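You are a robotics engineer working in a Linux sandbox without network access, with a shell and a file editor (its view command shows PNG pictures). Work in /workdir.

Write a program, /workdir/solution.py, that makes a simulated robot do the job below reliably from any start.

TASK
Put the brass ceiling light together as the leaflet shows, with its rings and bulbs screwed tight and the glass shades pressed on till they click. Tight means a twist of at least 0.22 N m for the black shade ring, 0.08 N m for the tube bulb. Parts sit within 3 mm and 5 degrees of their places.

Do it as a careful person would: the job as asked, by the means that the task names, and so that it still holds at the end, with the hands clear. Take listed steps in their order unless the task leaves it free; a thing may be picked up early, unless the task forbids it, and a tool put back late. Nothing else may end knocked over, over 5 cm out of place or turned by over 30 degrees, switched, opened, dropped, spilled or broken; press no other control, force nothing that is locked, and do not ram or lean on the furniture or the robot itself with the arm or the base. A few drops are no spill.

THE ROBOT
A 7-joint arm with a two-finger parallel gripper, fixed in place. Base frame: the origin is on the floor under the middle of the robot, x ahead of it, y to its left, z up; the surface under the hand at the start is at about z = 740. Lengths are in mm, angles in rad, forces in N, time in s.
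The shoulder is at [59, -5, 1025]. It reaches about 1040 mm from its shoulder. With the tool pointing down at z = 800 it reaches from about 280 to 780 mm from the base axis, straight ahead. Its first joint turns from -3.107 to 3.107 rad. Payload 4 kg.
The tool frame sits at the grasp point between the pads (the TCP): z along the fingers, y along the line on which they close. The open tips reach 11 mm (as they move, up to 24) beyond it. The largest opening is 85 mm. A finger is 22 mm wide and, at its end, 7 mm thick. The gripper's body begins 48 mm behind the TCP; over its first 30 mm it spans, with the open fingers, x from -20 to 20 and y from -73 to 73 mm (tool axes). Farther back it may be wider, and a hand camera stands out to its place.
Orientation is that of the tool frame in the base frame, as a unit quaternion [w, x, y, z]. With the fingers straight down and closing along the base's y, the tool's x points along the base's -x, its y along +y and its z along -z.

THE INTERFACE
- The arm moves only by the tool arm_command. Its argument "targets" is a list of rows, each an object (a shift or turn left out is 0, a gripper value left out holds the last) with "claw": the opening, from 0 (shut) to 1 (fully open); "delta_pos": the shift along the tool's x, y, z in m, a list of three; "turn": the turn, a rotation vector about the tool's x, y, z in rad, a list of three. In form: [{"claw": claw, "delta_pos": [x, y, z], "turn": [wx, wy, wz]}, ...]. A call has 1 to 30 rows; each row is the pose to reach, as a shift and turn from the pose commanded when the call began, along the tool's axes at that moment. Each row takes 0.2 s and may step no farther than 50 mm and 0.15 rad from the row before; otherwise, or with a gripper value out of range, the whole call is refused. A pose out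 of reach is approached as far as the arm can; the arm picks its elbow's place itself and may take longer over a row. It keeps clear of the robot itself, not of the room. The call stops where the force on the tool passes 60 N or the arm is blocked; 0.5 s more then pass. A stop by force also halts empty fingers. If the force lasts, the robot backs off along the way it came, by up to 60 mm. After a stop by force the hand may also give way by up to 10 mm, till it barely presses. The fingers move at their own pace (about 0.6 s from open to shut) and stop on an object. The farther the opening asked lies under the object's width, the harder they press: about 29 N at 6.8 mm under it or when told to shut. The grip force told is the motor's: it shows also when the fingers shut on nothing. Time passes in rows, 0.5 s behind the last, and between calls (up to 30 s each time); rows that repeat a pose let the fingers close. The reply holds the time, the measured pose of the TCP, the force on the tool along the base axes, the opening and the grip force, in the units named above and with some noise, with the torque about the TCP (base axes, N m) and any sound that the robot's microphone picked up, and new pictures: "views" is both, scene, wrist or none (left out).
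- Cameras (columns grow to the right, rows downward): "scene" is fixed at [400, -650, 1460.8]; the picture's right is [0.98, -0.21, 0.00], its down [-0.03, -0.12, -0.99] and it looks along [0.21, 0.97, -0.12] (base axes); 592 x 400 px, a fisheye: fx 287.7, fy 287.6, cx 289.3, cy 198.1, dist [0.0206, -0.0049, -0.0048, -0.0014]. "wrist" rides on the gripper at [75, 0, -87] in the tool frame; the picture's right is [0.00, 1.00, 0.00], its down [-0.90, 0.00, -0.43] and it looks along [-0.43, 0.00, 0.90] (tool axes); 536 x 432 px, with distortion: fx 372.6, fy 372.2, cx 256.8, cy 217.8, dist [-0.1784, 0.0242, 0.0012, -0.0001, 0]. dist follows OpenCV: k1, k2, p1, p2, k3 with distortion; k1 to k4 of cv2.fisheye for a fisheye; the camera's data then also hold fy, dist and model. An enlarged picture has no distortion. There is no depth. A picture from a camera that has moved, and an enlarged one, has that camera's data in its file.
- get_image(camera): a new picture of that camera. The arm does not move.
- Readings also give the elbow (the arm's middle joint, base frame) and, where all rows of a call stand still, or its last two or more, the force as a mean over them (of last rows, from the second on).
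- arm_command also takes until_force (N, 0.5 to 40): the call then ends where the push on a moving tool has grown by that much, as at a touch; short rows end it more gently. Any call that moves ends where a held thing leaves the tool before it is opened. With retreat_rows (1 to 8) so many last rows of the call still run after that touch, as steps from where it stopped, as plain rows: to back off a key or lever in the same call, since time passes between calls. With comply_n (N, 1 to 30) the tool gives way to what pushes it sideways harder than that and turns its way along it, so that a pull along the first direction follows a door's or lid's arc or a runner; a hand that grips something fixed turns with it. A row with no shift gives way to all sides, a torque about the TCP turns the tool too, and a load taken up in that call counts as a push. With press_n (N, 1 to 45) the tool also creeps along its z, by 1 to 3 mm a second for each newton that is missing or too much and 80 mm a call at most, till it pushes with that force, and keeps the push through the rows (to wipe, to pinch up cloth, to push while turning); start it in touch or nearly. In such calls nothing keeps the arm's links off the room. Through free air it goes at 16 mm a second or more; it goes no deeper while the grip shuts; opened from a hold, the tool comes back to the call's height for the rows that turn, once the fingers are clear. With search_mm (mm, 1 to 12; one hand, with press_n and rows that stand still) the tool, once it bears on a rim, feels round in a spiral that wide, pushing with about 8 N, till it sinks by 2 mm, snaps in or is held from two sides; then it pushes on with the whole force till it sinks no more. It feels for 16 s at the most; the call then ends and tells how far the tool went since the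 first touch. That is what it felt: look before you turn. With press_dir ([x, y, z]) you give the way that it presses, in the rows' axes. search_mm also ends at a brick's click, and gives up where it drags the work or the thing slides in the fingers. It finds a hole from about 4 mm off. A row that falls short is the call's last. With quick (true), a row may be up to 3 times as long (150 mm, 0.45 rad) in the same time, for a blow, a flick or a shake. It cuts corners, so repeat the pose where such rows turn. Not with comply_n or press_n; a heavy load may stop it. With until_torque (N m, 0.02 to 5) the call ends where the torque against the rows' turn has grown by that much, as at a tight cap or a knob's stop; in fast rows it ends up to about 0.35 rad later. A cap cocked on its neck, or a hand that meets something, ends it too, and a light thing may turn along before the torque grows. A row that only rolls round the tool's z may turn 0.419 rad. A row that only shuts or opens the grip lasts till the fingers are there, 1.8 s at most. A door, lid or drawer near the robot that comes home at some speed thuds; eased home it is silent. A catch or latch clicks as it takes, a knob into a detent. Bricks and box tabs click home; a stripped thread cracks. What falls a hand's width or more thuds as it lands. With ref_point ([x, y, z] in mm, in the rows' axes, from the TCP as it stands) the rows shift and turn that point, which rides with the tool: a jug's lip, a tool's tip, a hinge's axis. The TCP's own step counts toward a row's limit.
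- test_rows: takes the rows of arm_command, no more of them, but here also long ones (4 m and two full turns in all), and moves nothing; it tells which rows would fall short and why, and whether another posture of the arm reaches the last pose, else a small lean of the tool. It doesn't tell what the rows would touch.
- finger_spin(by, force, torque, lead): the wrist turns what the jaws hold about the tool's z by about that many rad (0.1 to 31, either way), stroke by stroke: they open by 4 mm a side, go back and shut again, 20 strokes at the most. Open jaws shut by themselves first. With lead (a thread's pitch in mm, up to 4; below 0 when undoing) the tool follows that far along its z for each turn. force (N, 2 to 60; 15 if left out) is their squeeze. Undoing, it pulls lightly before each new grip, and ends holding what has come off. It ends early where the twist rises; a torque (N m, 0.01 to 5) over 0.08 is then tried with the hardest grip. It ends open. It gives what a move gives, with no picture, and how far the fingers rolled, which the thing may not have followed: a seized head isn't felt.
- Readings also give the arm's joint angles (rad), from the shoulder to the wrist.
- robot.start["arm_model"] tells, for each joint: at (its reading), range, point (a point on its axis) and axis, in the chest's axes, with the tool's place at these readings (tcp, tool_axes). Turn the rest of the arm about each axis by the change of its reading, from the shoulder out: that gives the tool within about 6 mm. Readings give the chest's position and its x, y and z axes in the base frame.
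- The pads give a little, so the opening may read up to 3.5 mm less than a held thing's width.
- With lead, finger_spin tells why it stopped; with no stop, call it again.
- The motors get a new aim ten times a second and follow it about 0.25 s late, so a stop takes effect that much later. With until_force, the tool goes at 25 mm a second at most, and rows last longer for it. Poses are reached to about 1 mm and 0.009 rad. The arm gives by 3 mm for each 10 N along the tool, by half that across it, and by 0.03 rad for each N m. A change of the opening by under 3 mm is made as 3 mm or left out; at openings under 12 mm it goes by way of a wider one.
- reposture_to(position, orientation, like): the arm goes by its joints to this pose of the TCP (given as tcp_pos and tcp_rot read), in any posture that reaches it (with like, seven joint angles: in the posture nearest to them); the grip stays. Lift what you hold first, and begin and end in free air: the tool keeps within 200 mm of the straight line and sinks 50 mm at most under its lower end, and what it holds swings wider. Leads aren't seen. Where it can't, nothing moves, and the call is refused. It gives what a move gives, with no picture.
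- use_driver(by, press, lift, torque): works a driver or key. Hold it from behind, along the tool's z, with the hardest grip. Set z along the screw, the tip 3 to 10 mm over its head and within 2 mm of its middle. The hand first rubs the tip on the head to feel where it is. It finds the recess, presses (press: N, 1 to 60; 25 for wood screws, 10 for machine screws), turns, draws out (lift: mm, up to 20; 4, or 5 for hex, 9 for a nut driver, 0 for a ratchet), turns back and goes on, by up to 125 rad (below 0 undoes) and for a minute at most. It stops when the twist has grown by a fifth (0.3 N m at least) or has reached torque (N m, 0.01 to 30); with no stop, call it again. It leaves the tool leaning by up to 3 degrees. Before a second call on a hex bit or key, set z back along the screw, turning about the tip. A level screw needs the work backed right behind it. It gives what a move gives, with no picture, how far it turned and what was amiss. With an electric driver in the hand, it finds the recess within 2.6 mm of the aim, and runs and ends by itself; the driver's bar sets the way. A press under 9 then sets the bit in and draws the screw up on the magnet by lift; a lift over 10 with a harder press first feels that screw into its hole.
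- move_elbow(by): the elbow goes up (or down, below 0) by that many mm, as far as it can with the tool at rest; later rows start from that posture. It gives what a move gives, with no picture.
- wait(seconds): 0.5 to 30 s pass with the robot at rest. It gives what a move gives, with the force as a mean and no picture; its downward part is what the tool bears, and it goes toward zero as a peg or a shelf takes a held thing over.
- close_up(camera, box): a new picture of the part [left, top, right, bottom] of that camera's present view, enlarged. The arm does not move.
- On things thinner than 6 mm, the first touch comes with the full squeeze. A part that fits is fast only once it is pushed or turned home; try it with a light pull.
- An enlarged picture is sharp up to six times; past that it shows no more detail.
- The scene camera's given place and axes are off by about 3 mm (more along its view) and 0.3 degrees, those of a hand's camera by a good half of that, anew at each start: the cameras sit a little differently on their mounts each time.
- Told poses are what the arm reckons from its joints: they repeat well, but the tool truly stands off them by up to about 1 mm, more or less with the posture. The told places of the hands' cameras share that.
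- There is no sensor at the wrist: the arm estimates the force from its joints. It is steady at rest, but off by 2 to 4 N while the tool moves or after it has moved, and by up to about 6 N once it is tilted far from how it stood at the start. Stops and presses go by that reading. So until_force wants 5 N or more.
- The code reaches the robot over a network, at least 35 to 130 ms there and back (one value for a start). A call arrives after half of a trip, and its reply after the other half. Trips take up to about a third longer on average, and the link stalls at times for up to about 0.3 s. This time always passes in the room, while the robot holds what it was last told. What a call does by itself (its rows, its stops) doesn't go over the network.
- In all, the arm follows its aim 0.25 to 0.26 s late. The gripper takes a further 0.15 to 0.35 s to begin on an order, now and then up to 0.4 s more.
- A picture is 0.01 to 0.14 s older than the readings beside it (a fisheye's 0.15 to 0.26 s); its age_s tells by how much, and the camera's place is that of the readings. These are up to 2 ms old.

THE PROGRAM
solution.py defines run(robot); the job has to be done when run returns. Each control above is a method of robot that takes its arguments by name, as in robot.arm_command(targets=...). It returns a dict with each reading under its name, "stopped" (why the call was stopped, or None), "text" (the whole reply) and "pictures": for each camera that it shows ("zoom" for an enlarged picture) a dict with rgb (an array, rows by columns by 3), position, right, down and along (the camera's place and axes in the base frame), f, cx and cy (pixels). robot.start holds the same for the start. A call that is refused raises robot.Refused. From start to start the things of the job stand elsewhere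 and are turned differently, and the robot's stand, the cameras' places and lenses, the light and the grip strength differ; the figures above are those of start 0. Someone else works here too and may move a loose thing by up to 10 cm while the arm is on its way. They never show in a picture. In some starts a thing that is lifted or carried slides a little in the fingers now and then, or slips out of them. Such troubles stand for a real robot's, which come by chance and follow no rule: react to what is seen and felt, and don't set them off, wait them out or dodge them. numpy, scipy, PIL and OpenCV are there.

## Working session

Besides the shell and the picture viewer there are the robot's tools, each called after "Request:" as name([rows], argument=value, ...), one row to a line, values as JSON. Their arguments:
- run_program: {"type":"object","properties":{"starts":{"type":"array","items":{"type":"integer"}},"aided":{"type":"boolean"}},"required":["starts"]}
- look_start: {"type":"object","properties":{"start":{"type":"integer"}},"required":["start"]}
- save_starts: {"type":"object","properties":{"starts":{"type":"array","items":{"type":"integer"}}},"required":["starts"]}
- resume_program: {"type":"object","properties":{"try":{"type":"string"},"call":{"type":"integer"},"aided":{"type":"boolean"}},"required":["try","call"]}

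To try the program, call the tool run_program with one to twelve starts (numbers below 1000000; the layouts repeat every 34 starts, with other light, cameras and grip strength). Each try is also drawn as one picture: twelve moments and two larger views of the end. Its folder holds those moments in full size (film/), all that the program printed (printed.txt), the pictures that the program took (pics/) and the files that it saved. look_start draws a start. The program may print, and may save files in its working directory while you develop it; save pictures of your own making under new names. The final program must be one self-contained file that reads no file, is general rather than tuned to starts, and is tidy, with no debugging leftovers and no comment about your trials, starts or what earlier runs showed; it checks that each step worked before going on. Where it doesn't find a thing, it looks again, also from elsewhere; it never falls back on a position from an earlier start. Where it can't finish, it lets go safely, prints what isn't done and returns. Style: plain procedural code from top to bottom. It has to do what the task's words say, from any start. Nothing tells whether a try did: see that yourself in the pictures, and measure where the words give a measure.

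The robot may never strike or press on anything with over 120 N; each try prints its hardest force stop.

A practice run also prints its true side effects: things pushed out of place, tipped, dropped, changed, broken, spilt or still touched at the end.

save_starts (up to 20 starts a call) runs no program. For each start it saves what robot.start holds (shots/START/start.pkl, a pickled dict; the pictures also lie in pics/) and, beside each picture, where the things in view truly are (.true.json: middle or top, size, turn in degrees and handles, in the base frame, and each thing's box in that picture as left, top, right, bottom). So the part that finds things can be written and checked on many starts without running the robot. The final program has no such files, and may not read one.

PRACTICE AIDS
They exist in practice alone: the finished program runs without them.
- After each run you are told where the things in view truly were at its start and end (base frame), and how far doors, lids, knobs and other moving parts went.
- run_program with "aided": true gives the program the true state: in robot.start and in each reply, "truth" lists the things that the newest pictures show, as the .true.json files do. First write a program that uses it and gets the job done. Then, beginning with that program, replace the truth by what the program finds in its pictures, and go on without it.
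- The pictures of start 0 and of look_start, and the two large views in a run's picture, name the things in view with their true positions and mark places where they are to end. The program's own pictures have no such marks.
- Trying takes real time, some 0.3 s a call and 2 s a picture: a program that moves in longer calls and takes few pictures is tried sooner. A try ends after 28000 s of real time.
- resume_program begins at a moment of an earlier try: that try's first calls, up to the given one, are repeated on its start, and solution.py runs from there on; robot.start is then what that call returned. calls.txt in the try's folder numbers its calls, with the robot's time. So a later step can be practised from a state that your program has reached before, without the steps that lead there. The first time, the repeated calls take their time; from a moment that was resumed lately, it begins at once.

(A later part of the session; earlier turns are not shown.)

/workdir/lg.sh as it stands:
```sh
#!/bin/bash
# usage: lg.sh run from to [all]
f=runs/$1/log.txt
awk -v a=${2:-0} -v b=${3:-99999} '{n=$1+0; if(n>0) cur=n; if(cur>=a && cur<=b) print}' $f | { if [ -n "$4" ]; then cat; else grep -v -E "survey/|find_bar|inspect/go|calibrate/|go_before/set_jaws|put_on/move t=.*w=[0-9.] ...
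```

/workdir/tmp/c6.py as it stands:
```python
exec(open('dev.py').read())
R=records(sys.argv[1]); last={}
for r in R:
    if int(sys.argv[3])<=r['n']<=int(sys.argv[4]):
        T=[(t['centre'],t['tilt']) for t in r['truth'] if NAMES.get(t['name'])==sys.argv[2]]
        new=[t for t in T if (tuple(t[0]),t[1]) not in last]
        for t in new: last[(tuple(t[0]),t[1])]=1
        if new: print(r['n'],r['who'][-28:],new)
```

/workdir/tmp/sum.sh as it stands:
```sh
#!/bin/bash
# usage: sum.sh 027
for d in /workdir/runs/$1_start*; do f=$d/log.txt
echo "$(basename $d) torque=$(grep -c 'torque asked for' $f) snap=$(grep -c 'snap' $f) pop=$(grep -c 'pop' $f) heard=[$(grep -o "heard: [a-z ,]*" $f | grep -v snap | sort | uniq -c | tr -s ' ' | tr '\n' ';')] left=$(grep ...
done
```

```bash
cd /workdir; for s in 238 242 249 269; do echo "== $s"; python3 tmp/c6.py 029_start$s gallery 0 999 | grep -v "lay_down/inspect" | sed -E 's/\.0//g' | cut -c1-170; done; tmp/sum.sh 029
```

```text
== 238
7 survey/find_bar/inspect/look [([524, -335, 747], 0), ([428, -126, 747], 0), ([584, 303, 747], 0)]
51 survey/find_bar/inspect/look [([457, -108, 747], 180)]
90 en/measure_seat/inspect/look [([605, -96, 787], 0)]
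109 survey/find_bar/inspect/look [([542, -194, 787], 0)]
144 en/measure_seat/inspect/look [([541, -193, 787], 0)]
175 survey/find_bar/inspect/look [([547, -368, 747], 0)]
233 en/measure_seat/inspect/look [([667, -1, 787], 0)]
== 242
5 survey/find_bar/inspect/look [([320, 116, 747], 0), ([491, 419, 747], 0), ([169, 365, 747], 0)]
190 survey/find_bar/inspect/look [([420, 346, 787], 0), ([116, 366, 747], 180)]
270 survey/find_bar/inspect/look [([178, 392, 747], 0)]
310 en/measure_seat/inspect/look [([341, 429, 787], 0)]
329 en/measure_seat/inspect/look [([498, 260, 787], 0)]
== 249
4 survey/find_bar/inspect/look [([565, -149, 747], 0), ([359, -79, 747], 0), ([360, 28, 747], 0)]
78 survey/find_bar/inspect/look [([362, -88, 747], 0), ([388, 331, 747], 180)]
130 survey/find_bar/inspect/look [([387, 329, 747], 0)]
170 en/measure_seat/inspect/look [([528, 105, 787], 0)]
189 en/measure_seat/inspect/look [([532, -11, 787], 0)]
211 en/measure_seat/inspect/look [([525, 217, 787], 0)]
== 269
4 survey/find_bar/inspect/look [([598, 672, 747], 0), ([380, 347, 747], 0), ([280, 302, 747], 0)]
89 survey/find_bar/inspect/look [([438, 309, 747], 180)]
029_start238 torque=0 snap=0 pop=0 heard=[] left=1 refused=0 surveys=4 takeoff=0 laydown=2 probes=0 cpu 125.451033144
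029_start242 torque=0 snap=0 pop=0 heard=[] left=0 refused=13 surveys=5 takeoff=0 laydown=4 probes=0 cpu 163.902648119
029_start249 torque=0 snap=0 pop=0 heard=[] left=0 refused=1 surveys=3 takeoff=0 laydown=2 probes=1 cpu 86.97731337
029_start269 torque=0 snap=0 pop=0 heard=[] left=0 refused=240 surveys=8 takeoff=0 laydown=2 probes=0 cpu 245.51681001699998
```

```bash
cd /workdir && W=150 ./lg.sh 029_start269 36 260 | grep -v "REFUSED" | head -70
```

```text
forced flip [279.68 309.38 747.63] True
 48 lift/grip/move t=112 p=[287.7, 303.8, 761.1] F=[-1.0, 2.5, 1.2] w=77.9 uf8 
 49 lift/grip/set_jaws t=114 p=[287.7, 303.7, 761.4] F=[-0.8, 2.5, 1.2] w=56.4 
 50 lift/move t=118 p=[288.2, 303.8, 841.3] F=[-1.9, 3.0, -0.2] w=56.4 uf12 
 59 lay_down/inspect/look t=133 p=[8.0, 350.2, 1069.7] F=[0.5, 1.5, -0.6] w=56.4 
 62 move t=137 p=[3.9, 366.8, 1018.1] F=[0.9, 0.7, 0.5] w=56.4 
 64 move t=139 p=[-0.6, 380.3, 963.1] F=[-0.1, 1.1, -0.6] w=56.4 
 68 move t=142 p=[-7.8, 381.5, 854.7] F=[-0.9, -0.1, 1.4] w=56.4 
 69 lay_down/move t=147 p=[-8.4, 381.4, 767.9] F=[-0.2, -1.4, 0.8] w=56.1 uf7 TOUCH r23
 70 lay_down/let_go/set_jaws t=148 p=[-8.4, 381.4, 767.9] F=[-0.1, -1.5, 0.9] w=74.2 
 71 lay_down/let_go/move t=149 p=[-45.0, 411.4, 804.7] F=[0.2, -1.0, 0.3] w=74.2 
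forced flip [379.9 352.23 747.63] True
 77 lift/grip/move t=166 p=[387.5, 345.6, 761.0] F=[-0.2, 2.2, 1.2] w=78.5 uf8 
 78 lift/grip/set_jaws t=168 p=[387.5, 345.3, 761.2] F=[-0.1, 2.6, 1.2] w=57.8 
 79 lift/move t=172 p=[387.9, 345.5, 840.6] F=[-0.9, 2.3, -0.2] w=57.8 uf12 
 81 lay_down/inspect/look t=180 p=[373.6, 326.3, 1068.8] F=[-0.3, 2.3, -1.2] w=57.8 
 83 lay_down/move t=192 p=[420.3, 325.4, 769.4] F=[-1.4, 1.4, 0.3] w=57.8 uf7 TOUCH r23
 84 lay_down/let_go/set_jaws t=193 p=[420.3, 325.5, 769.4] F=[-1.5, 1.4, 0.9] w=74.9 
 85 lay_down/let_go/move t=194 p=[464.7, 308.2, 806.5] F=[-1.4, 2.3, 0.2] w=74.9 
 99 travel/move t=214 p=[27.4, 441.2, 1110.0] F=[0.5, 0.4, 1.0] w=85.1 
 104 travel/move t=217 p=[-55.0, 555.3, 1101.1] F=[1.2, 1.2, -0.1] w=85.1 
 123 move t=267 p=[-9.0, 479.5, 901.7] F=[-0.5, 0.8, 0.6] w=78.5 
 125 move t=268 p=[-13.9, 396.8, 860.6] F=[-0.8, 1.5, 0.7] w=78.5 
 126 pick/look t=269 p=[-13.5, 397.2, 860.7] F=[-1.4, 1.6, 0.6] w=78.5 
 129 travel/move t=272 p=[-15.3, 411.7, 902.2] F=[-1.1, 1.5, 0.0] w=78.5 
 132 move t=274 p=[-125.6, 433.7, 887.9] F=[-0.4, 3.4, 0.7] w=78.5 
 134 move t=276 p=[-207.7, 454.4, 883.6] F=[-0.1, 1.9, -0.1] w=78.5 
 136 move t=279 p=[-273.1, 461.1, 876.9] F=[-1.2, 2.6, -1.0] w=78.5 
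 138 travel/move t=281 p=[-273.3, 474.9, 928.0] F=[-0.2, 2.8, -1.0] w=78.5 
 141 move t=283 p=[-335.0, 415.7, 904.8] F=[-0.2, 1.7, -0.1] w=78.5 
 143 move t=286 p=[-386.9, 390.4, 903.0] F=[-1.2, 1.4, -0.7] w=78.5 
 147 move t=293 p=[-440.3, 292.4, 840.4] F=[-0.9, 1.9, 0.1] w=78.5 
 150 travel/move t=296 p=[-446.6, 307.5, 888.3] F=[-2.0, 2.2, 2.2] w=78.5 
 153 move t=299 p=[-414.4, 354.0, 836.4] F=[-1.3, 2.3, 0.3] w=78.5 
 155 move t=301 p=[-329.3, 388.1, 801.0] F=[0.1, 2.6, -0.9] w=78.5 
 158 move t=304 p=[-262.2, 368.8, 765.9] F=[-0.9, 2.8, 1.1] w=79.2 
 160 move t=305 p=[-195.6, 363.9, 767.8] F=[0.0, 1.9, -1.3] w=78.5 
 163 move t=306 p=[-194.4, 363.2, 767.6] F=[0.4, 2.1, -1.6] w=78.5 ["out of reach, approached as far as the arm can: row 1 (row 1: the arm would meet 
 166 travel/move t=308 p=[-222.5, 371.7, 792.3] F=[0.4, 2.7, -1.6] w=85.1 
 182 travel/move t=336 p=[27.8, 441.2, 1109.4] F=[0.0, -0.4, -0.4] w=85.1 
 187 travel/move t=340 p=[-56.0, 555.7, 1101.1] F=[1.5, 1.6, -1.1] w=85.1 
 207 move t=390 p=[-8.4, 394.7, 861.1] F=[-1.0, 1.4, 1.4] w=78.5 
 208 pick/look t=391 p=[-8.3, 395.0, 860.8] F=[-0.9, 1.5, 1.2] w=78.5 
 211 travel/move t=394 p=[-10.1, 409.5, 901.8] F=[-0.2, 0.7, 0.0] w=78.5 
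 214 move t=396 p=[-118.6, 435.4, 888.7] F=[0.5, 2.2, 0.4] w=78.5 
 216 move t=398 p=[-200.9, 458.1, 884.2] F=[0.9, 2.8, -0.5] w=78.5 
 218 move t=401 p=[-267.6, 463.9, 878.2] F=[-1.3, 2.3, 0.8] w=78.5 
 220 travel/move t=403 p=[-269.2, 476.2, 927.9] F=[-0.2, 1.7, 1.0] w=78.5 
 223 move t=404 p=[-331.0, 416.7, 906.5] F=[0.3, 2.7, 0.1] w=78.5 
 225 move t=407 p=[-384.6, 390.3, 900.8] F=[1.2, 3.0, -0.6] w=78.5 
 231 travel/move t=417 p=[-444.7, 321.8, 897.0] F=[-0.9, 2.1, 1.5] w=78.5 
 234 move t=420 p=[-408.2, 362.9, 841.1] F=[-0.6, 2.3, 0.6] w=78.5 
 236 move t=423 p=[-322.8, 392.0, 801.3] F=[0.6, 3.0, -0.1] w=78.5 
 239 move t=426 p=[-258.0, 366.5, 762.8] F=[-0.5, 2.8, 1.4] w=79.5 
 241 move t=428 p=[-208.0, 360.9, 764.0] F=[0.1, 2.1, -1.8] w=78.5 ["out of reach, approached as far as the arm can: row 4 (row 4: the arm would meet 
 244 travel/move t=430 p=[-231.5, 373.6, 794.7] F=[1.6, 1.4, -1.0] w=85.1 
```

```bash
cd /workdir && cat build.sh && wc -l src/*.py && cat src/a_head.py src/b_arm.py
```

```text
#!/bin/bash
# usage: build.sh [main.py] ; dev build with the logging wrapper
cd /workdir
cat src/[a-y]_*.py ${1:-src/z_main.py} src/dbgw.py > solution.py
python3 -c "import ast;ast.parse(open('solution.py').read())"
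  104 src/a_head.py
  243 src/b_arm.py
  305 src/d_vision.py
   10 src/dbg.py
    6 src/dbg2.py
   16 src/dbg_truth.py
   39 src/dbgw.py
  247 src/e_scene.py
  151 src/f_plan.py
  312 src/g_handle.py
   61 src/z_main.py
 1494 total
"""Assemble the brass ceiling light: galleries, rings, bulbs, shades, three of each.

Lengths are in mm and angles in rad. A thing is a dict with its kind, its centre "c" and its
axis "a", which points up when the thing sits in its place on the light.
"""
import itertools
import math
import re

import cv2
import numpy as np
from scipy import ndimage, optimize
from scipy.spatial.transform import Rotation

UP = np.array([0.0, 0.0, 1.0])
DOWN_TOOL = np.diag([1.0, -1.0, -1.0])      # fingers down, camera on the +x side
FULL_OPEN = 85.0
CAMERA = np.array([75.0, 0.0, -87.0])       # in the tool frame
SIGHT = np.array([-0.259, 0.0, 0.966])      # a line of sight from it that passes the fingers

APPROACH = 100.0
LIFT = 80.0
DETOUR = 5.0                                # the price of laying a part down to grip it anew
TIGHT_PRICE = 6.5                           # a grasp that costs more has little room

ORDER = ("gallery", "ring", "bulb", "shade")
MATERIAL = {"gallery": "brass", "ring": "black", "bulb": "amber", "shade": "green"}

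# Radius and length of the parts, and the opening that the jaws read on them.
RADIUS = {"gallery": 29.0, "ring": 21.0, "bulb": 12.5, "shade": 29.0}
LENGTH = {"gallery": 15.0, "ring": 13.0, "bulb": 85.0, "shade": 120.0}
GRIP_WIDTH = {"gallery": 56.3, "ring": 42.0, "bulb": 25.0, "shade": 57.0}

# The light bar: heights are counted from the table.
BAR_HALF = (165.0, 40.0)
BAR_TOP = 26.0
SOCKET_PITCH = 115.0
SOCKET_TOP = 78.0

# The bulb rack, and how far it may be slid from where it stood.
RACK_HALF = (90.0, 28.0)
RACK_TOP = 27.0
RACK_LEEWAY = 36.0

# A part's underside when it is home, when it is only put on, when it has found its way in (well,
# and well enough where no better place is felt), and when it passes over its socket.
SEAT = {"gallery": 40.0, "ring": 55.0, "bulb": 58.5, "shade": 48.5}
REST = {"gallery": 40.0, "ring": 64.0, "bulb": 66.5, "shade": 50.0}
ENTERED = {"gallery": (68, 68), "ring": (71, 71), "bulb": (72.5, 72.5), "shade": (54, 63)}
PASS = {"gallery": 100.0, "ring": 100.0, "bulb": 100.0, "shade": 165.0}

# Where to try when a part lands on its socket's rim: along and across the fingers.
PROBES = [(0, 0), (2.5, 0), (-2.5, 0), (0, 2.5), (0, -2.5), (5, 0), (-5, 0), (3, 3), (-3, 3), (3, -3), (-3, -3)]

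# Squeeze (N), twist (N m) and pitch for screwing.
THREAD = {"ring": {"force": 20, "torque": 0.3, "lead": 3.0},
          "bulb": {"force": 15, "torque": 0.12, "lead": 2.8}}

state = {}


# ---------------------------------------------------------------- geometry

def unit(v):
    return v / np.linalg.norm(v, axis=-1, keepdims=True)


def spin(axis, angle):
    """Rotation matrices about one unit axis, for one angle or an array of them."""
    k = np.cross(np.eye(3), axis)
    angle = np.asarray(angle, float)[..., None, None]
    return np.eye(3) + np.sin(angle) * k + (1 - np.cos(angle)) * (k @ k)


def rot_y(angle):
    return spin([0.0, 1.0, 0.0], angle)


def rot_z(angle):
    return spin(UP, angle)


def apply(matrices, vectors):
    return (matrices @ np.asarray(vectors, float)[..., None])[..., 0]


def heading(angle):
    angle = np.asarray(angle, float)
    return np.stack([np.cos(angle), np.sin(angle), 0 * angle], -1)


def bearing(v):
    return math.atan2(v[1], v[0])


def turn_onto(a, b):
    """The shortest rotation that takes the unit vector a to b."""
    return Rotation.align_vectors([b], [a])[0].as_matrix()


def rotation_size(matrix):
    return Rotation.from_matrix(matrix).magnitude()


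# ---------------------------------------------------------------- the arm and the hand

def read_arm_model(start):
    model = {key: np.array(value, float) for key, value in start["arm_model"].items()}
    model["point"] += start["chest position"]
    model["tcp"] += start["chest position"]
    point = model["point"]
    model["shoulder"] = np.array([point[0, 0], point[0, 1], point[1, 2]])
    model["upper"] = abs((point[3] - point[1]) @ model["axis"][2])
    model["fore"] = abs((point[5] - point[3]) @ model["axis"][4])
    model["hand"] = abs((model["tcp"] - point[5]) @ model["axis"][6])
    state["arm"] = model


def forward(q):
    """TCP, tool axes, and each joint's point and axis, for an array of postures."""
    arm = state["arm"]
    rot, shift = np.eye(3), np.zeros(q.shape[:-1] + (3,))
    points, axes = [], []
    for j in range(7):
        points.append(shift + apply(rot, arm["point"][j]))
        axes.append(0 * shift + apply(rot, arm["axis"][j]))
        rot = rot @ spin(unit(arm["axis"][j]), q[..., j] - arm["at"][j])
        shift = points[-1] - apply(rot, arm["point"][j])
    return (shift + apply(rot, arm["tcp"]), rot @ arm["tool_axes"].T,
            np.stack(points, -2), np.stack(axes, -2))


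def postures(p, rot):
    """Postures (n, branches, 7) for n poses, and how far each stays from the arm's limits."""
    arm = state["arm"]
    upper, fore = arm["upper"], arm["fore"]
    swivel = np.array([0.0, 0.3, -0.3, 0.6, -0.6, 0.9, -0.9])[:, None]
    wrist = (p - arm["hand"] * rot[..., 2] - arm["shoulder"])[:, None]
    span = np.linalg.norm(wrist, axis=-1, keepdims=True)
    spare = (upper + fore - 4 - span[..., 0]) / 60
    span = np.clip(span, upper - fore + 1, upper + fore - 0.1)
    ahead = unit(wrist)
    side = unit(np.cross(UP, ahead))
    along = (upper ** 2 - fore ** 2 + span ** 2) / (2 * span)
    out = np.cos(swivel) * np.cross(ahead, side) + np.sin(swivel) * side
    elbow = ahead * along + np.sqrt(upper ** 2 - along ** 2) * out
    lean = np.where((elbow * wrist)[..., :2].sum(-1) < 0, -1.0, 1.0)
    q1 = np.arctan2(lean * elbow[..., 1], lean * elbow[..., 0])
    q2 = lean * np.arccos(elbow[..., 2] / upper)
    frame = rot_z(q1) @ rot_y(q2)
    forearm = apply(frame.swapaxes(-1, -2), unit(ahead * span - elbow))
    q3, q4 = -np.arctan2(forearm[..., 1], forearm[..., 0]), np.arccos(forearm[..., 2])
    rest = (frame @ rot_z(-q3) @ rot_y(q4)).swapaxes(-1, -2) @ rot[:, None] @ rot_z(math.pi)
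    branches = []
    for sign in (1, -1):
        q5 = -np.arctan2(sign * rest[..., 1, 2], sign * rest[..., 0, 2])
        q6 = sign * np.arccos(np.clip(rest[..., 2, 2], -1, 1))
        q7 = -np.arctan2(sign * rest[..., 2, 1], -sign * rest[..., 2, 0])
        branches.append(np.stack([q1, q2, q3, q4, q5, q6, q7], -1))
    q = np.concatenate(branches, 1)
    margin = np.minimum(q - arm["range"][:, 0], arm["range"][:, 1] - q).min(-1)
    near_column = (np.linalg.norm(wrist[..., :2], axis=-1) - 190) / 200
    return q, np.minimum(margin, np.minimum(spare, near_column))


def tip_reach(width):
    """How far the finger tips lie beyond the TCP at this opening."""
    return math.sqrt(57.5 ** 2 - (width / 2 - 5.7) ** 2) - 33.0


def hand_balls(width):
    """Balls (x, y, z, radius) in the tool frame that cover the hand at this opening."""
    h, t = width / 2, tip_reach(width)
    half = [(x, h + 3.5, t - 3.5, 3.5) for x in (-8, 0, 8)]
    half += [(x, h + 7, t - z, 7) for x in (-5, 5) for z in (13, 23, 33)]
    half += [(x, h + 8, t - 45, 9) for x in (-11, 11)]
    half += [(0, h + 23, t - 50, 12), (0, max(h + 20, 52), -75, 17), (0, 20, -68, 21),
             (58, 26, -145, 27)]
    middle = [(0, 0, -105, 42), (0, 0, -150, 42), (0, 0, -200, 42), (0, 0, -250, 45),
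              (0, 0, -305, 56), (79, 0, -96, 25), (-45, 0, -98, 27)]
    return np.array(half + [(x, -y, z, r) for x, y, z, r in half] + middle, float)


def part_balls(thing):
    """Balls that cover a part, in the frame that its centre and axis are given in."""
    radius, half = RADIUS[thing["kind"]], LENGTH[thing["kind"]] / 2
    rim = turn_onto(UP, thing["a"])
    size = min(7.0, half)
    return np.array([[*(thing["c"] + s * thing["a"] + rim @ heading(k) * (radius - size)), size]
                     for s in np.linspace(size - half, half - size, 1 + int(half / 12))
                     for k in np.arange(8) * math.pi / 4])


def solid(centre, axes, half):
    """A box (three half sizes) or a cylinder along the third axis (radius, half length)."""
    return {"c": np.asarray(centre, float), "axes": axes, "half": np.array(half, float)}


def part_solid(thing):
    return solid(thing["c"], turn_onto(UP, thing["a"]),
                 (RADIUS[thing["kind"]], LENGTH[thing["kind"]] / 2))


def distance(points, solids):
    """How far each point is from the nearest of the solids."""
    nearest = np.full(points.shape[:-1], 1e3)
    for one in solids:
        local = np.abs((points - one["c"]) @ one["axes"])
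        if len(one["half"]) == 2:
            local = np.stack([np.hypot(local[..., 0], local[..., 1]), local[..., 2]], -1)
        over = local - one["half"]
        gap = np.linalg.norm(np.maximum(over, 0), axis=-1) + np.minimum(over.max(-1), 0)
        nearest = np.minimum(nearest, gap)
    return nearest


def clearance(p, rot, balls, solids, finger_slack=0.0):
    """The smallest gap between balls that ride with the tool and the room, for each pose."""
    points = p[..., None, :] + balls[:, :3] @ rot.swapaxes(-1, -2)
    over_table = points[..., 2] - state["table"] + finger_slack * (balls[:, 3] < 10)
    return (np.minimum(distance(points, solids), over_table) - balls[:, 3]).min(-1)


# ---------------------------------------------------------------- moving

def note(reply):
    """Keep the newest readings, and notice a click or a part that has left the fingers."""
    w, x, y, z = reply["tcp_rot"]
    state["p"] = np.array(reply["tcp_pos"], float)
    state["rot"] = Rotation.from_quat([x, y, z, w]).as_matrix()
    state["q"] = np.array(reply["joint angles"], float)
    state["width"] = reply["grip_width"]
    state["force"] = np.array(reply["contact_force"], float)
    if state["held"] and (state["width"] < 0.72 * GRIP_WIDTH[state["held"]["kind"]]
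                          or "left the tool" in (reply["stopped"] or "")):
        state.update({"held": None, "stale": True, "lost at": state["p"]})
    for sound in re.findall("snap|click|pop", "".join(re.findall("heard:.*", reply["text"]))):
        state["clicked"] = sound != "pop"
    return reply


def move(robot, p, rot=None, step=40.0, width=None, **options):
    """Go straight to a pose, in rows of at most this many mm."""
    rot = state["rot"] if rot is None else rot
    while True:
        shift = state["rot"].T @ (p - state["p"])
        turn = Rotation.from_matrix(state["rot"].T @ rot).as_rotvec()
        count = math.ceil(max(np.linalg.norm(shift) / step, np.linalg.norm(turn) / 0.1, 1))
        rows = [{"delta_pos": (shift * k / count / 1000).tolist(),
                 "turn": (turn * k / count).tolist()} for k in range(1, min(count, 30) + 1)]
        if width is not None:
            rows[0]["claw"] = min(width / FULL_OPEN, 1.0)
        reply = note(robot.arm_command(targets=rows, **options))
        if count <= 30 or reply["stopped"] or "out of reach" in reply["text"]:
            return reply


def set_jaws(robot, width):
    return note(robot.arm_command(targets=[{"claw": min(width / FULL_OPEN, 1.0)}]))


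def reposture(robot, p, rot, q):
    x, y, z, w = Rotation.from_matrix(rot).as_quat()
    return note(robot.reposture_to(position=[float(v) for v in p], like=[float(v) for v in q],
                                   orientation=[float(w), float(x), float(y), float(z)]))


def choose(path, rots, balls, solids, cost=0.0):
    """Pick the best of n short paths, given as places (steps, n, 3) and tool axes.

    Returns its index, the posture at its first step and its price, or None if none is free.
    """
    path = np.array(path)
    rots = np.broadcast_to(rots, path.shape + (3,))
    q, margin = map(np.array, zip(*map(postures, path, rots)))
    steady = np.abs(np.diff(q, axis=0)).max((0, 3), initial=0) < 1.0
    margin = np.where(steady, margin.min(0), -1)
    reached = margin.max(1) > 0.06
    gap = np.zeros(len(reached))
    gap[reached] = clearance(path[:, reached], rots[:, reached], balls, solids, 30.0).min(0)
    price = (cost + 12 / (np.clip(gap, 0, 25) + 2))[:, None] + 0.25 / np.clip(margin, 0.01, 0.35)
    price += 0.5 * np.abs(q[0, ..., 2]) + 0.08 * np.abs(q[0] - state["q"]).max(-1)
    price += 2 * np.maximum(0.3 - np.abs(q[..., 5]).min(0), 0)
    price[(margin <= 0.06) | (gap[:, None] < 0.5)] = np.inf
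    index, branch = np.unravel_index(np.argmin(price), price.shape)
    if not np.isfinite(price[index, branch]):
        return None
    return index, q[0, index, branch], price[index, branch]


def route_gap(corners, balls, solids):
    """The clearance of hand and forearm along straight lines between postures."""
    q = np.concatenate([np.linspace(a, b, 24) for a, b in zip(corners, corners[1:])])
    p, rot, joints, _ = forward(q)
    forearm = np.linspace(joints[:, 3], joints[:, 5], 6)
    return np.minimum(clearance(p, rot, balls, solids), distance(forearm, solids).min(0) - 50)


def exact_posture(p, rot, q):
    """Refine a rough posture with the arm's own model."""
    limits = state["arm"]["range"]
    for _ in range(8):
        now, axes_now, joints, axes = forward(q)
        jacobian = np.hstack([np.cross(axes, now - joints), 300 * axes]).T
        error = np.r_[p - now, 300 * Rotation.from_matrix(rot @ axes_now.T).as_rotvec()]
        q = q + jacobian.T @ np.linalg.solve(jacobian @ jacobian.T + 400 * np.eye(6), error)
        q = np.clip(q, limits[:, 0] + 0.04, limits[:, 1] - 0.04)
    return q


def follow(robot, q, goal=None, depth=0):
    """Go to a posture by the joints, in pieces short enough to keep to the straight line.

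    A short piece that is refused is driven in rows, which steer the elbow round the robot's mast.
    """
    p, rot = goal or forward(q)[:2]
    if np.abs(q - state["q"])[:6].max() < 0.9:
        try:
            return not reposture(robot, p, rot, q)["stopped"]
        except robot.Refused:
            if np.linalg.norm(p - state["p"]) < 130 and rotation_size(state["rot"].T @ rot) < 0.4:
                return not move(robot, p, rot, step=20)["stopped"] and np.linalg.norm(p - state["p"]) < 5
    return (depth < 4 and follow(robot, (q + state["q"]) / 2, None, depth + 1)
            and follow(robot, q, goal, depth + 1))


def travel(robot, p, rot, q, balls, solids):
    """Go to a pose through free air, over whatever stands between. True if it got there."""
    q = exact_posture(p, rot, q)
    limits = state["arm"]["range"]
    for _ in range(3):
        routes = [[state["q"], q]]
        for rise, fold in itertools.product((0.1, 0.2, 0.35, 0.55), (0.0, -0.25, 0.25)):
            bend = np.array([0, -rise, 0, fold, 0, 0, 0])
            routes.append([state["q"], *np.clip([state["q"] + bend, q + bend],
                                                limits[:, 0] + 0.1, limits[:, 1] - 0.1), q])
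        gaps = [route_gap(route, balls, solids) for route in routes]
        enough = min(35.0, gaps[0][0] - 3, gaps[0][-1] - 3)
        best = np.argmax([min(gap.min(), enough) for gap in gaps])
        if gaps[best].min() < min(enough, 5.0):
            return False
        if (all(follow(robot, corner) for corner in routes[best][1:-1])
                and follow(robot, q, (p, rot))):
            return True
    return False
```

```bash
cd /workdir && cat src/f_plan.py src/z_main.py
```

```text
# ---------------------------------------------------------------- planning grasps and placings

def in_tool(thing, p, rot):
    """A thing as it sits in the hand at this pose, midway between the pads."""
    return {**thing, "c": rot.T @ (thing["c"] - p) * (1, 0, 1), "a": rot.T @ thing["a"]}


def top_grasps(thing):
    """Grasps of a flat part, as (part with its axis as it will be mounted, p, rot, cost).

    One that lies on its head is taken at a low angle, so that it can be turned over.
    """
    kind, pitches = thing["kind"], range(-40, 41, 8) if thing["a"][2] > 0 else [58]
    for yaw, degrees in itertools.product(np.arange(24) * math.pi / 12, pitches):
        pitch, side = math.radians(degrees), math.copysign(1, degrees)
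        level = rot_z(outward(thing["c"]) + yaw) @ DOWN_TOOL
        rot = level @ rot_y(pitch)
        corner = thing["c"] - (LENGTH[kind] / 2 - 1.5) * UP
        corner = corner - side * (11 - 14 * abs(math.sin(pitch))) * level[:, 0]
        yield thing, corner - rot @ (-11 * side, 0, tip_reach(2 * RADIUS[kind])), rot, abs(degrees) / 10


def standing_grasps(thing):
    """Grasps of a standing shade, each by its slope and its depth under the rim.

    One that stands on its head is taken from the side, so that it can be turned over or laid flat.
    """
    holds = [(60, 36), (70, 53), (80, 54), (90, 48), (90, 60), (90, 72)]
    if thing["a"][2] > 0:
        holds = [(0, 18), (15, 19), (30, 21), (45, 26), (60, 36)]
    for yaw, (slope, depth), side in itertools.product(np.arange(24) * math.pi / 12, holds, (1, -1)):
        rot = rot_z(outward(thing["c"]) + yaw) @ DOWN_TOOL @ rot_y(side * math.radians(slope))
        yield thing, thing["c"] + (LENGTH["shade"] / 2 - depth) * UP, rot, slope / 90


def side_grasps(thing, opening):
    """Grasps across a lying tube; the slope is the angle between the fingers and its axis."""
    kind = thing["kind"]
    width = 2 * RADIUS[kind]
    ends = (1, -1) if kind == "shade" and not thing.get("known way up") else (1,)
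    slopes = range(50, 91, 10) if kind == "shade" else range(40, 131, 10)
    for end, slope, roll, flip in itertools.product(ends, slopes, range(-24, 25, 4), (1, -1)):
        axis = end * thing["a"]
        below = spin(axis, math.radians(roll)) @ -UP
        z = below * math.sin(math.radians(slope)) - axis * math.cos(math.radians(slope))
        y = flip * np.cross(axis, below)
        rot = np.stack([np.cross(y, z), y, z], 1)
        room = [(RADIUS[kind] - 1.5 - 11 * abs(rot[2, 0]) - (w / 2 + 7) * abs(rot[2, 1])) / -rot[2, 2]
                + tip_reach(width) - tip_reach(w) for w in (width, opening)]
        overlap = min(*room, 16.0)
        stations = {11.0: 0.0, 24.0: 0.8, -2.0: 1.2} if kind == "bulb" else {max(6.0, 126 - 2 * slope): 0.0}
        for station, extra in stations.items() if overlap > 2.5 else []:
            p = thing["c"] + station * axis - z * (tip_reach(width) - overlap)
            yield {**thing, "a": axis}, p, rot, extra + abs(slope - 70) / 40 + abs(roll) / 12 + 4 / overlap


def holding_level(down):
    """Tool axes, for a full circle of headings, that point this way in the hand straight down."""
    return rot_z(np.arange(36) * math.pi / 18) @ turn_onto(DOWN_TOOL @ down, -UP) @ DOWN_TOOL


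def plan_placing(held, solids):
    """The best free socket for a part that is held like this; None if there is none.

    The middle socket is preferred, as its neighbours would later be in the way.
    """
    kind, rots, plans = held["kind"], holding_level(-held["a"]), []
    for index in free_sockets(kind):
        over, rest = [on_socket(index, kind, height[kind])["c"] - rots @ held["c"] for height in (PASS, REST)]
        path = [over, (over + rest) / 2, rest - 4 * UP, rest - 60 * rots[..., 2]]
        best = choose(path, rots, hand_balls(GRIP_WIDTH[kind] + 18), solids)
        if best:
            plans.append({"index": index, "p": over[best[0]], "rot": rots[best[0]], "q": best[1],
                          "price": best[2] - (index == 1)})
    return min(plans, key=lambda plan: plan["price"], default=None)


def plan_grasp(thing, detour, lift=LIFT):
    """The best free grasp of a part, or None. It is "direct" if the part can be put on from it."""
    width, solids, plans, placings = 2 * RADIUS[thing["kind"]], obstacles(thing), [], {}
    for spare, shift, extra in ((20, 0, 0), (12, 0, 0.6), (12, 4.5, 2), (12, -4.5, 2), (5, 0, 3),
                                (12, 7.5, 5), (12, -7.5, 5)):
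        if plans and min(plan["price"] for plan in plans) < extra + 3:
            break
        parts, places, rots, costs = zip(*(
            side_grasps(thing, width + spare) if lying(thing)
            else standing_grasps(thing) if thing["kind"] == "shade" else top_grasps(thing)))
        onward = []
        for part, p, rot in zip(parts, places, rots):
            held = in_tool(part, p, rot)
            key = (*np.round(held["a"], 2), round(held["c"] @ held["a"] / 6))
            if key not in placings:
                placings[key] = detour and plan_placing(held, solids)
            onward.append(min(placings[key]["price"], detour) if placings[key] else detour)
        rots = np.array(rots)
        places = places + shift * rots[..., 1]
        path = [places - back * rots[..., 2] for back in (APPROACH, 60, 40, 25, 12, 0)]
        costs = extra + np.add(costs, onward) - 0.15 * (rots * state["rot"]).sum((1, 2))
        best = choose([*path, places + lift * UP], rots, hand_balls(width + spare), solids, costs)
        if best:
            k = best[0]
            plans.append({"thing": thing, "part": parts[k], "p": places[k], "rot": rots[k], "q": best[1],
                          "opening": width + spare, "lift": lift, "price": best[2],
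                          "direct": onward[k] < detour})
    return min(plans, key=lambda plan: plan["price"], default=None)


def rack_gap(thing, shift=0.0):
    """The gap between a part and the rack, were that shifted so."""
    rack, balls = state["furniture"].get("rack"), part_balls(thing)
    return (distance(balls[:, :3] - shift, [rack]) - balls[:, 3]).min() if rack else math.inf


def plan_sliding(thing):
    """A grasp of the rack and a short slide that takes it off a part; None if there is none."""
    rack = state["furniture"]["rack"]
    solids = [one for one in obstacles() if one is not rack]
    outline = np.array([(x, y, 14) for x in np.linspace(-1, 1, 19) for y in np.linspace(-1, 1, 7)])
    outline = rack["c"] + (outline * (*RACK_HALF, 1)) @ rack["axes"].T
    least = min(distance(outline, solids).min() - 1, 5.0)
    shifts = [size * heading(k * math.pi / 8) for size in (12, 18, 24, 30, 35) for k in range(16)]
    shifts = [shift for shift in shifts if np.linalg.norm(state["rack shift"] + shift) < RACK_LEEWAY
              and distance(outline + np.linspace(shift / 3, shift, 3)[:, None], solids).min() > least]
    shift = max(shifts, key=lambda shift: min(rack_gap(thing, shift), 25) - np.linalg.norm(shift) / 9,
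                default=None)
    if shift is None or rack_gap(thing, shift) < rack_gap(thing) + 6:
        return None
    grasps = list(itertools.product(range(-75, 76, 25), (0, math.pi), np.radians(range(-30, 31, 15))))
    rots = np.array([rack["axes"] @ rot_z(flip) @ DOWN_TOOL @ rot_y(pitch) for _, flip, pitch in grasps])
    tips = rack["c"] + np.array([(station, 0, 11) for station, _, _ in grasps]) @ rack["axes"].T
    places, opening = tips - tip_reach(2 * RACK_HALF[1]) * rots[..., 2], 2 * RACK_HALF[1] + 14
    path = [places - back * rots[..., 2] + slid for back, slid in
            ((APPROACH, 0), (40, 0), (15, 0), (0, 0), (0, shift), (25, shift), (60, shift))]
    best = choose(path, rots, hand_balls(opening), solids, np.abs(grasps) @ (0.01, 0, 1))
    return best and {"p": places[best[0]], "rot": rots[best[0]], "q": best[1], "opening": opening,
                     "shift": shift}


def free_spots():
    """Points on the bare table top, the roomiest first, with the room around each."""
    grid = ground_grid(state["bar"]["c"], 420, 0, 10)
    maps, _ = plan_view(state["overview"], grid, ["wood"])
    wood = cv2.morphologyEx((maps["wood"] > 0.5).astype(np.uint8), cv2.MORPH_CLOSE, np.ones((8, 8)))
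    room = np.minimum(10 * ndimage.distance_transform_edt(np.pad(wood, 1))[1:-1, 1:-1],
                      distance(grid + 8 * UP, obstacles() + state["shunned"]))
    radius = np.linalg.norm((grid - state["arm"]["shoulder"])[..., :2], axis=-1)
    worth = np.minimum(room, 90) - np.maximum(np.abs(radius - 500) - 120, 0) / 2
    order = np.argsort(-worth[::2, ::2], axis=None)[:25]
    return grid[::2, ::2].reshape(-1, 3)[order], worth[::2, ::2].reshape(-1)[order]


# ---------------------------------------------------------------- the job

def mount_three(robot, kind):
    """Mount all three parts of a kind. Returns what went wrong, or None."""
    setbacks = 0
    for _ in range(30):
        if not free_sockets(kind):
            return None
        index = None
        if state["stale"]:
            setbacks += 1
            if setbacks > 7 or not survey(robot, wide=setbacks % 3 == 0):
                break
            index = find_fallen(robot, kind)
        if index is None and not state["held"]:
            take_part(robot, kind)
        if state["held"]:
            if state["held"]["kind"] != kind:
                break
            index = put_on(robot)
            if index is None:
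                state["stale"] = True
                lay_down(robot)
        if index is not None and not fasten(robot, index, kind):
            return f"a {kind} is on its socket but not fast"
    return f"no further {kind} could be found, taken or put on" if free_sockets(kind) else None


def assemble(robot):
    """Do the leaflet's steps in their order. Returns what went wrong, or None."""
    move(robot, state["p"] + max(state["table"] + 360 - state["p"][2], 0) * UP)
    if not survey(robot):
        return "the light bar was not found"
    calibrate(robot)
    for kind in ORDER:
        trouble = mount_three(robot, kind)
        if trouble:
            return trouble
    return None


def run(robot):
    state.clear()
    state.update(table=740.0, camera=np.zeros(6), wood=None, bar=None, furniture={}, overview=[],
                 loose=[], stacks=[{}, {}, {}], held=None, stale=False, clicked=False, shunned=[])
    state["rack shift"] = np.zeros(3)
    note(robot.start)
    read_arm_model(robot.start)
    try:
        trouble = assemble(robot)
    except robot.Refused as refusal:
        trouble = f"the robot refused a move ({refusal})"
    if state["held"]:
        lay_down(robot)
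    if trouble:
        missing = [f"{len(free_sockets(kind))} x {kind}" for kind in ORDER if free_sockets(kind)]
        print(f"Not done: {trouble}. Still to mount: {', '.join(missing) or 'nothing'}.")
    else:
        print("The ceiling light is put together.")
```

```bash
cd /workdir && cat src/g_handle.py
```

```text
# ---------------------------------------------------------------- handling the parts

def let_go(robot, width):
    """Open the fingers from a thing this wide and draw them back."""
    state["held"] = None
    set_jaws(robot, width + 18)
    move(robot, state["p"] - 60 * state["rot"][:, 2])


def go_before(robot, plan):
    """Go to where a grasp's approach begins, with the fingers opened for it."""
    set_jaws(robot, plan["opening"])
    return go(robot, plan["p"] - APPROACH * plan["rot"][:, 2], plan["rot"], plan["q"])


def grip(robot, plan, width):
    """Approach and shut the fingers. True if they hold something of this width; else back off."""
    if not go_before(robot, plan):
        return False
    before = state["p"]
    touched = move(robot, plan["p"], plan["rot"], step=5, until_force=8)["stopped"]
    if np.linalg.norm(state["p"] - plan["p"]) < 4:
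        if touched:
            move(robot, state["p"] + 1.5 * UP)
        set_jaws(robot, 0)
        if abs(state["width"] - width) < 3.5:
            return True
        set_jaws(robot, plan["opening"])
    move(robot, before)
    return False


def barely_held():
    """True if the fingers have closed further on the held part: it has slid out to their tips."""
    return state["width"] < state["gripped at"] - 2


def lift(robot, plan):
    """Grip a part and raise it. True if it is in the hand; one that sticks or slides is put back."""
    width = GRIP_WIDTH[plan["part"]["kind"]]
    if not grip(robot, plan, width):
        return False
    state.update({"held": in_tool(plan["part"], state["p"], state["rot"]),
                  "gripped at": state["width"], "clicked": False})
    place = state["p"]
    stopped = move(robot, place + plan["lift"] * UP, step=5, until_force=12)["stopped"]
    if state["held"] and (stopped or barely_held()):
        move(robot, place, step=3, until_force=12 if stopped else 7)
        let_go(robot, width)
    return bool(state["held"])


def pick(robot, plan, detour):
    """Take a part off the table after a near look at it. Returns the plan it used, or None."""
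    thing = plan["thing"]
    if not go_before(robot, plan):
        return None
    view = look(robot)
    if not remeasure(view, thing):
        return None
    fit_rack(view, 4)
    for other in state["loose"]:
        if 0 < np.linalg.norm(other["c"] - thing["c"]) < 130:
            remeasure(view, other)
    plan = plan_grasp(thing, detour)
    if not plan or not lift(robot, plan):
        return None
    state["loose"] = [other for other in state["loose"] if other is not thing]
    return plan


def resting_pose(held):
    """The way in the hand that points down as a part is set down, and its centre's height then.

    An upturned gallery is stood on its rim, well past upright, so that it tips onto its base.
    """
    kind, axis = held["kind"], held["a"]
    if kind == "gallery" and axis[2] > 0:
        return rot_y(math.radians(52)) @ UP, RADIUS[kind] + 1
    if kind in ("gallery", "ring") or (kind == "shade" and axis[2] < -0.8):
        return -axis, LENGTH[kind] / 2
    return np.cross(axis, (0, 1, 0)) * np.sign(axis[0]), RADIUS[kind]


def lay_down(robot):
    """Put the held part on a spot that is seen to be bare, turned so that it is easy to take up."""
    for attempt in range(4):
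        view = state["held"] and inspect(robot, free_spots()[0][0], 430)
        held = state["held"]
        if not held:
            return
        known = [part_solid(thing) for thing in state["loose"]]
        state["loose"] += [thing for thing in merge_parts(spot_parts(view) if view else [])
                           if distance(thing["c"], known) > 0]
        down, height = resting_pose(held)
        spots, worth = free_spots()
        rots = np.tile(holding_level(down), (len(spots), 1, 1))
        centres = np.repeat(spots, 36, 0) + height * UP
        places = centres - rots @ held["c"]
        balls = np.vstack([hand_balls(GRIP_WIDTH[held["kind"]] + 18), part_balls(held)])
        cost = 2 * (rots @ held["a"] * unit(centres * (1, 1, 0))).sum(-1) - np.repeat(worth, 36) / 10
        best = choose([places + LIFT * UP, places + 30 * UP, places], rots, balls, obstacles(), cost)
        place, centre = (places[best[0]], centres[best[0]]) if best else (None, spots[0])
        if best and go(robot, place + LIFT * UP, rots[best[0]], best[1]) and state["held"]:
            move(robot, place - 10 * UP, step=4, until_force=7)
            early = 40 if attempt or barely_held() else 10     # it may hang lower than it was gripped
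            if state["held"] and -8 < state["p"][2] - place[2] < early:
                laid = {**held, "c": centre, "a": rots[best[0]] @ held["a"], "score": 4.0, "laid": True}
                state["loose"].append(laid)
                state["stale"] |= held["kind"] == "gallery"
                let_go(robot, GRIP_WIDTH[held["kind"]])
                return
            move(robot, place + LIFT * UP, step=16)
        state["shunned"].append(solid(centre, np.eye(3), (60, 60)))


def slide_rack(robot, thing):
    """Slide the bulb rack a little way off a part that lies too close to it. True if it did."""
    plan = plan_sliding(thing)
    if not plan or not grip(robot, plan, 2 * RACK_HALF[1]):
        return False
    before = state["p"]
    move(robot, before + plan["shift"], step=3, until_force=10)
    shift = (state["p"] - before) * (1, 1, 0)
    state["furniture"]["rack"]["c"] += shift
    state["rack shift"] += shift
    let_go(robot, 2 * RACK_HALF[1] - 4)
    return True


def take_part(robot, kind):
    """Work towards holding a part of this kind: take it, or clear the way for it."""
    parts = sorted([thing for thing in state["loose"] if thing["kind"] == kind],
                   key=lambda thing: -thing["score"])[:len(free_sockets(kind))]
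    detour = DETOUR * (2 if any(thing.get("laid") for thing in parts) else 1)
    plans = list(filter(None, [plan_grasp(thing, detour) for thing in parts]))
    if all(plan["price"] > TIGHT_PRICE for plan in plans):
        if any(rack_gap(thing) < 18 and thing["c"][2] < state["table"] + 32 and slide_rack(robot, thing)
               for thing in parts):
            return
    if parts and not plans:
        detour = 0.0
        near = [thing for thing in state["loose"] if thing["kind"] != kind
                and distance(part_balls(thing)[:, :3], list(map(part_solid, parts))).min() < 55]
        plans = list(filter(None, [plan_grasp(thing, detour) for thing in near]))
    plan = plans and pick(robot, min(plans, key=lambda plan: plan["price"]), detour)
    if not plan:
        state["stale"] = True
    elif not plan["direct"]:
        lay_down(robot)


def put_on(robot):
    """Lower the held part onto a free socket and let go. Returns the socket's index, or None."""
    held = state["held"]
    kind, plan = held["kind"], plan_placing(held, obstacles())
    if not plan or not go(robot, plan["p"], plan["rot"], plan["q"]) or not state["held"]:
        return None
    if kind in ("bulb", "shade") and barely_held():
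        return None
    index, rot, hanging = plan["index"], plan["rot"], state["force"][2]
    rest = plan["p"] - (PASS[kind] - REST[kind]) * UP
    for number, (along, across) in enumerate(PROBES):
        aim = rest + along * np.cross(rot[:, 1], UP) + across * rot[:, 1]
        move(robot, np.r_[aim[:2], state["p"][2]], rot)
        move(robot, aim - 12 * UP, rot, step=3, until_force=7)
        if not state["held"]:
            break
        underside = REST[kind] + state["p"][2] - rest[2]
        LOG('underside', kind, round(underside, 1), (along, across))
        entered = REST[kind] - 7 < underside < ENTERED[kind][number > 3]
        if not entered:
            move(robot, state["p"] + 4 * UP, rot)
        if state["held"] and (entered or state["force"][2] < hanging - 5.5):    # or caught by the thread
            state["stacks"][index][kind] = REST[kind]
            let_go(robot, GRIP_WIDTH[kind])
            return index
        if not REST[kind] < underside < SOCKET_TOP + 16:
            break
    move(robot, np.r_[state["p"][:2], plan["p"][2]], rot, step=5, until_force=12)
    return None


def reach_around(robot, index, kind, height, turn):
    """Bring the open fingers down around a part on its socket, till the TCP is at this height.

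    Returns the way back as a place and a turn, or None if they didn't get there.
    """
    target = socket(index)["c"] + (height - SOCKET_TOP) * UP
    turns = np.arange(12) * math.pi / 6
    level = rot_z(outward(target) + turns) @ DOWN_TOOL
    high, low = leaned(level, target, [0, 5, 7, 9]), leaned(level, target, [0, 0, 1.5, 3])
    tops = target - 65 * high[..., 2]
    opening = min(2 * RADIUS[kind] + 24, FULL_OPEN)
    cost = np.add.outer([0, 0.5, 1.5, 3], np.abs(np.sin(turns - turn))).ravel()
    best = choose([tops, 0 * tops + target], [high, low], hand_balls(opening), obstacles(), cost)
    if not best:
        return None
    top, tilt = tops[best[0]], high[best[0]] @ low[best[0]].T
    set_jaws(robot, opening)
    if not go(robot, top, high[best[0]], best[1]):
        return None
    move(robot, target, low[best[0]], step=5, until_force=8)
    if state["p"][2] > target[2] + 5:
        move(robot, top, high[best[0]])
        return None
    return top, tilt


def screw(robot, index, kind, attempt):
    """Turn a ring or a bulb till it is tight. True if the twist rose to what was asked."""
    underside = state["stacks"][index][kind]
    height = underside + (tip_reach(GRIP_WIDTH[kind]) + 1.5 if kind == "ring" else 60)
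    way_back = reach_around(robot, index, kind, height, attempt * math.pi / 2)
    if not way_back:
        return False
    for _ in range(4):
        stopped = note(robot.finger_spin(by=31, **THREAD[kind]))["stopped"]
        if stopped or state["width"] < GRIP_WIDTH[kind] - 5:
            break
    set_jaws(robot, 2 * RADIUS[kind] + 24)
    move(robot, way_back[0], way_back[1] @ state["rot"], step=15)
    state["stacks"][index][kind] = SEAT[kind]
    return "torque asked for" in (stopped or "")


def press(robot, index, kind, attempt):
    """Grip a part from above and push it home: a shade till it clicks. True if it was pushed."""
    underside = state["stacks"][index][kind]
    height = underside + (LENGTH[kind] - 22 if kind == "shade" else tip_reach(GRIP_WIDTH[kind]) + 1.5)
    way_back = reach_around(robot, index, kind, height, attempt * math.pi / 2)
    if not way_back:
        return False
    set_jaws(robot, 0)
    gripped = abs(state["width"] - GRIP_WIDTH[kind]) < 3.5
    if gripped:
        for force in (15, 25, 32, 38) if kind == "shade" else (10, 10):
            note(robot.arm_command(targets=[{}] * 8, press_n=force))
            if state["clicked"] and force > 15:
                break
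        note(robot.arm_command(targets=[{}] * 8, press_n=2))
    set_jaws(robot, FULL_OPEN)
    move(robot, way_back[0], way_back[1] @ state["rot"], step=15)
    state["stacks"][index][kind] = SEAT[kind]
    return gripped


def measure_seat(robot, index, kind):
    """How high a part's underside is on its socket, from a slanting look; None if it isn't there."""
    parts = state["stacks"][index]
    for slant in (0.6, 0.4, 0.75):
        view = inspect(robot, on_socket(index, kind, parts[kind])["c"], 230 + LENGTH[kind], slant=slant)
        believed = parts.pop(kind)
        if view and (fit_bar(view, 4) or spot_bar(view, state["bar"]["c"])):
            part = on_socket(index, kind, believed + 4)
            [seen], strength = fit_edges(view, [part], [(UP, None, 16)], stack(index))
            LOG('seat', kind, round(believed + 4 + seen["c"][2] - part["c"][2], 1), round(float(strength), 2), round(float(colour_match(view, seen)), 2))
            if strength > 0.4 and (kind == "gallery" or colour_match(view, seen) > 0.25):
                parts[kind] = believed + 4 + seen["c"][2] - part["c"][2]
                return parts[kind]
        parts[kind] = believed
    del parts[kind]
    return None


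def find_fallen(robot, kind):
    """The free socket that a lost part has fallen onto, or None. Flat parts are also felt for."""
    place = state.pop("lost at", None)
    for index in free_sockets(kind):
        if place is None or np.linalg.norm((place - socket(index)["c"])[:2]) > 110:
            continue
        state["stacks"][index][kind] = REST[kind]
        if measure_seat(robot, index, kind) is not None:
            state["stacks"][index][kind] = REST[kind]
            if kind in ("bulb", "shade") or press(robot, index, kind, 0):
                return index
            del state["stacks"][index][kind]
    return None


def take_off(robot, index):
    """Lift a shade that won't click off its socket: it is the wrong way up. True if it came off."""
    del state["stacks"][index]["shade"]
    thing = {**on_socket(index, "shade", SEAT["shade"]), "a": -UP, "known way up": True}
    state["loose"].append(thing)
    plan = plan_grasp(thing, DETOUR, PASS["shade"] - SEAT["shade"])
    lifted = plan and lift(robot, plan)
    state["loose"].pop()
    if not lifted:
        state["stacks"][index]["shade"] = SEAT["shade"]
    elif not plan["direct"]:
        lay_down(robot)
    return lifted


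def fasten(robot, index, kind):
    """Drive a part that was put on home, and check it. False if it stays on but loose."""
    for attempt in range(4):
        driven = (kind == "gallery" and not attempt
                  or (screw if kind in THREAD else press)(robot, index, kind, attempt))
        underside = measure_seat(robot, index, kind)
        if underside is None:
            state["stale"] = True
            return True
        check_bar(robot)
        if driven and underside < SEAT[kind] + 3.5:
            state["stacks"][index][kind] = SEAT[kind]
            if kind != "shade" or state["clicked"] or take_off(robot, index):
                return True
    return False
```

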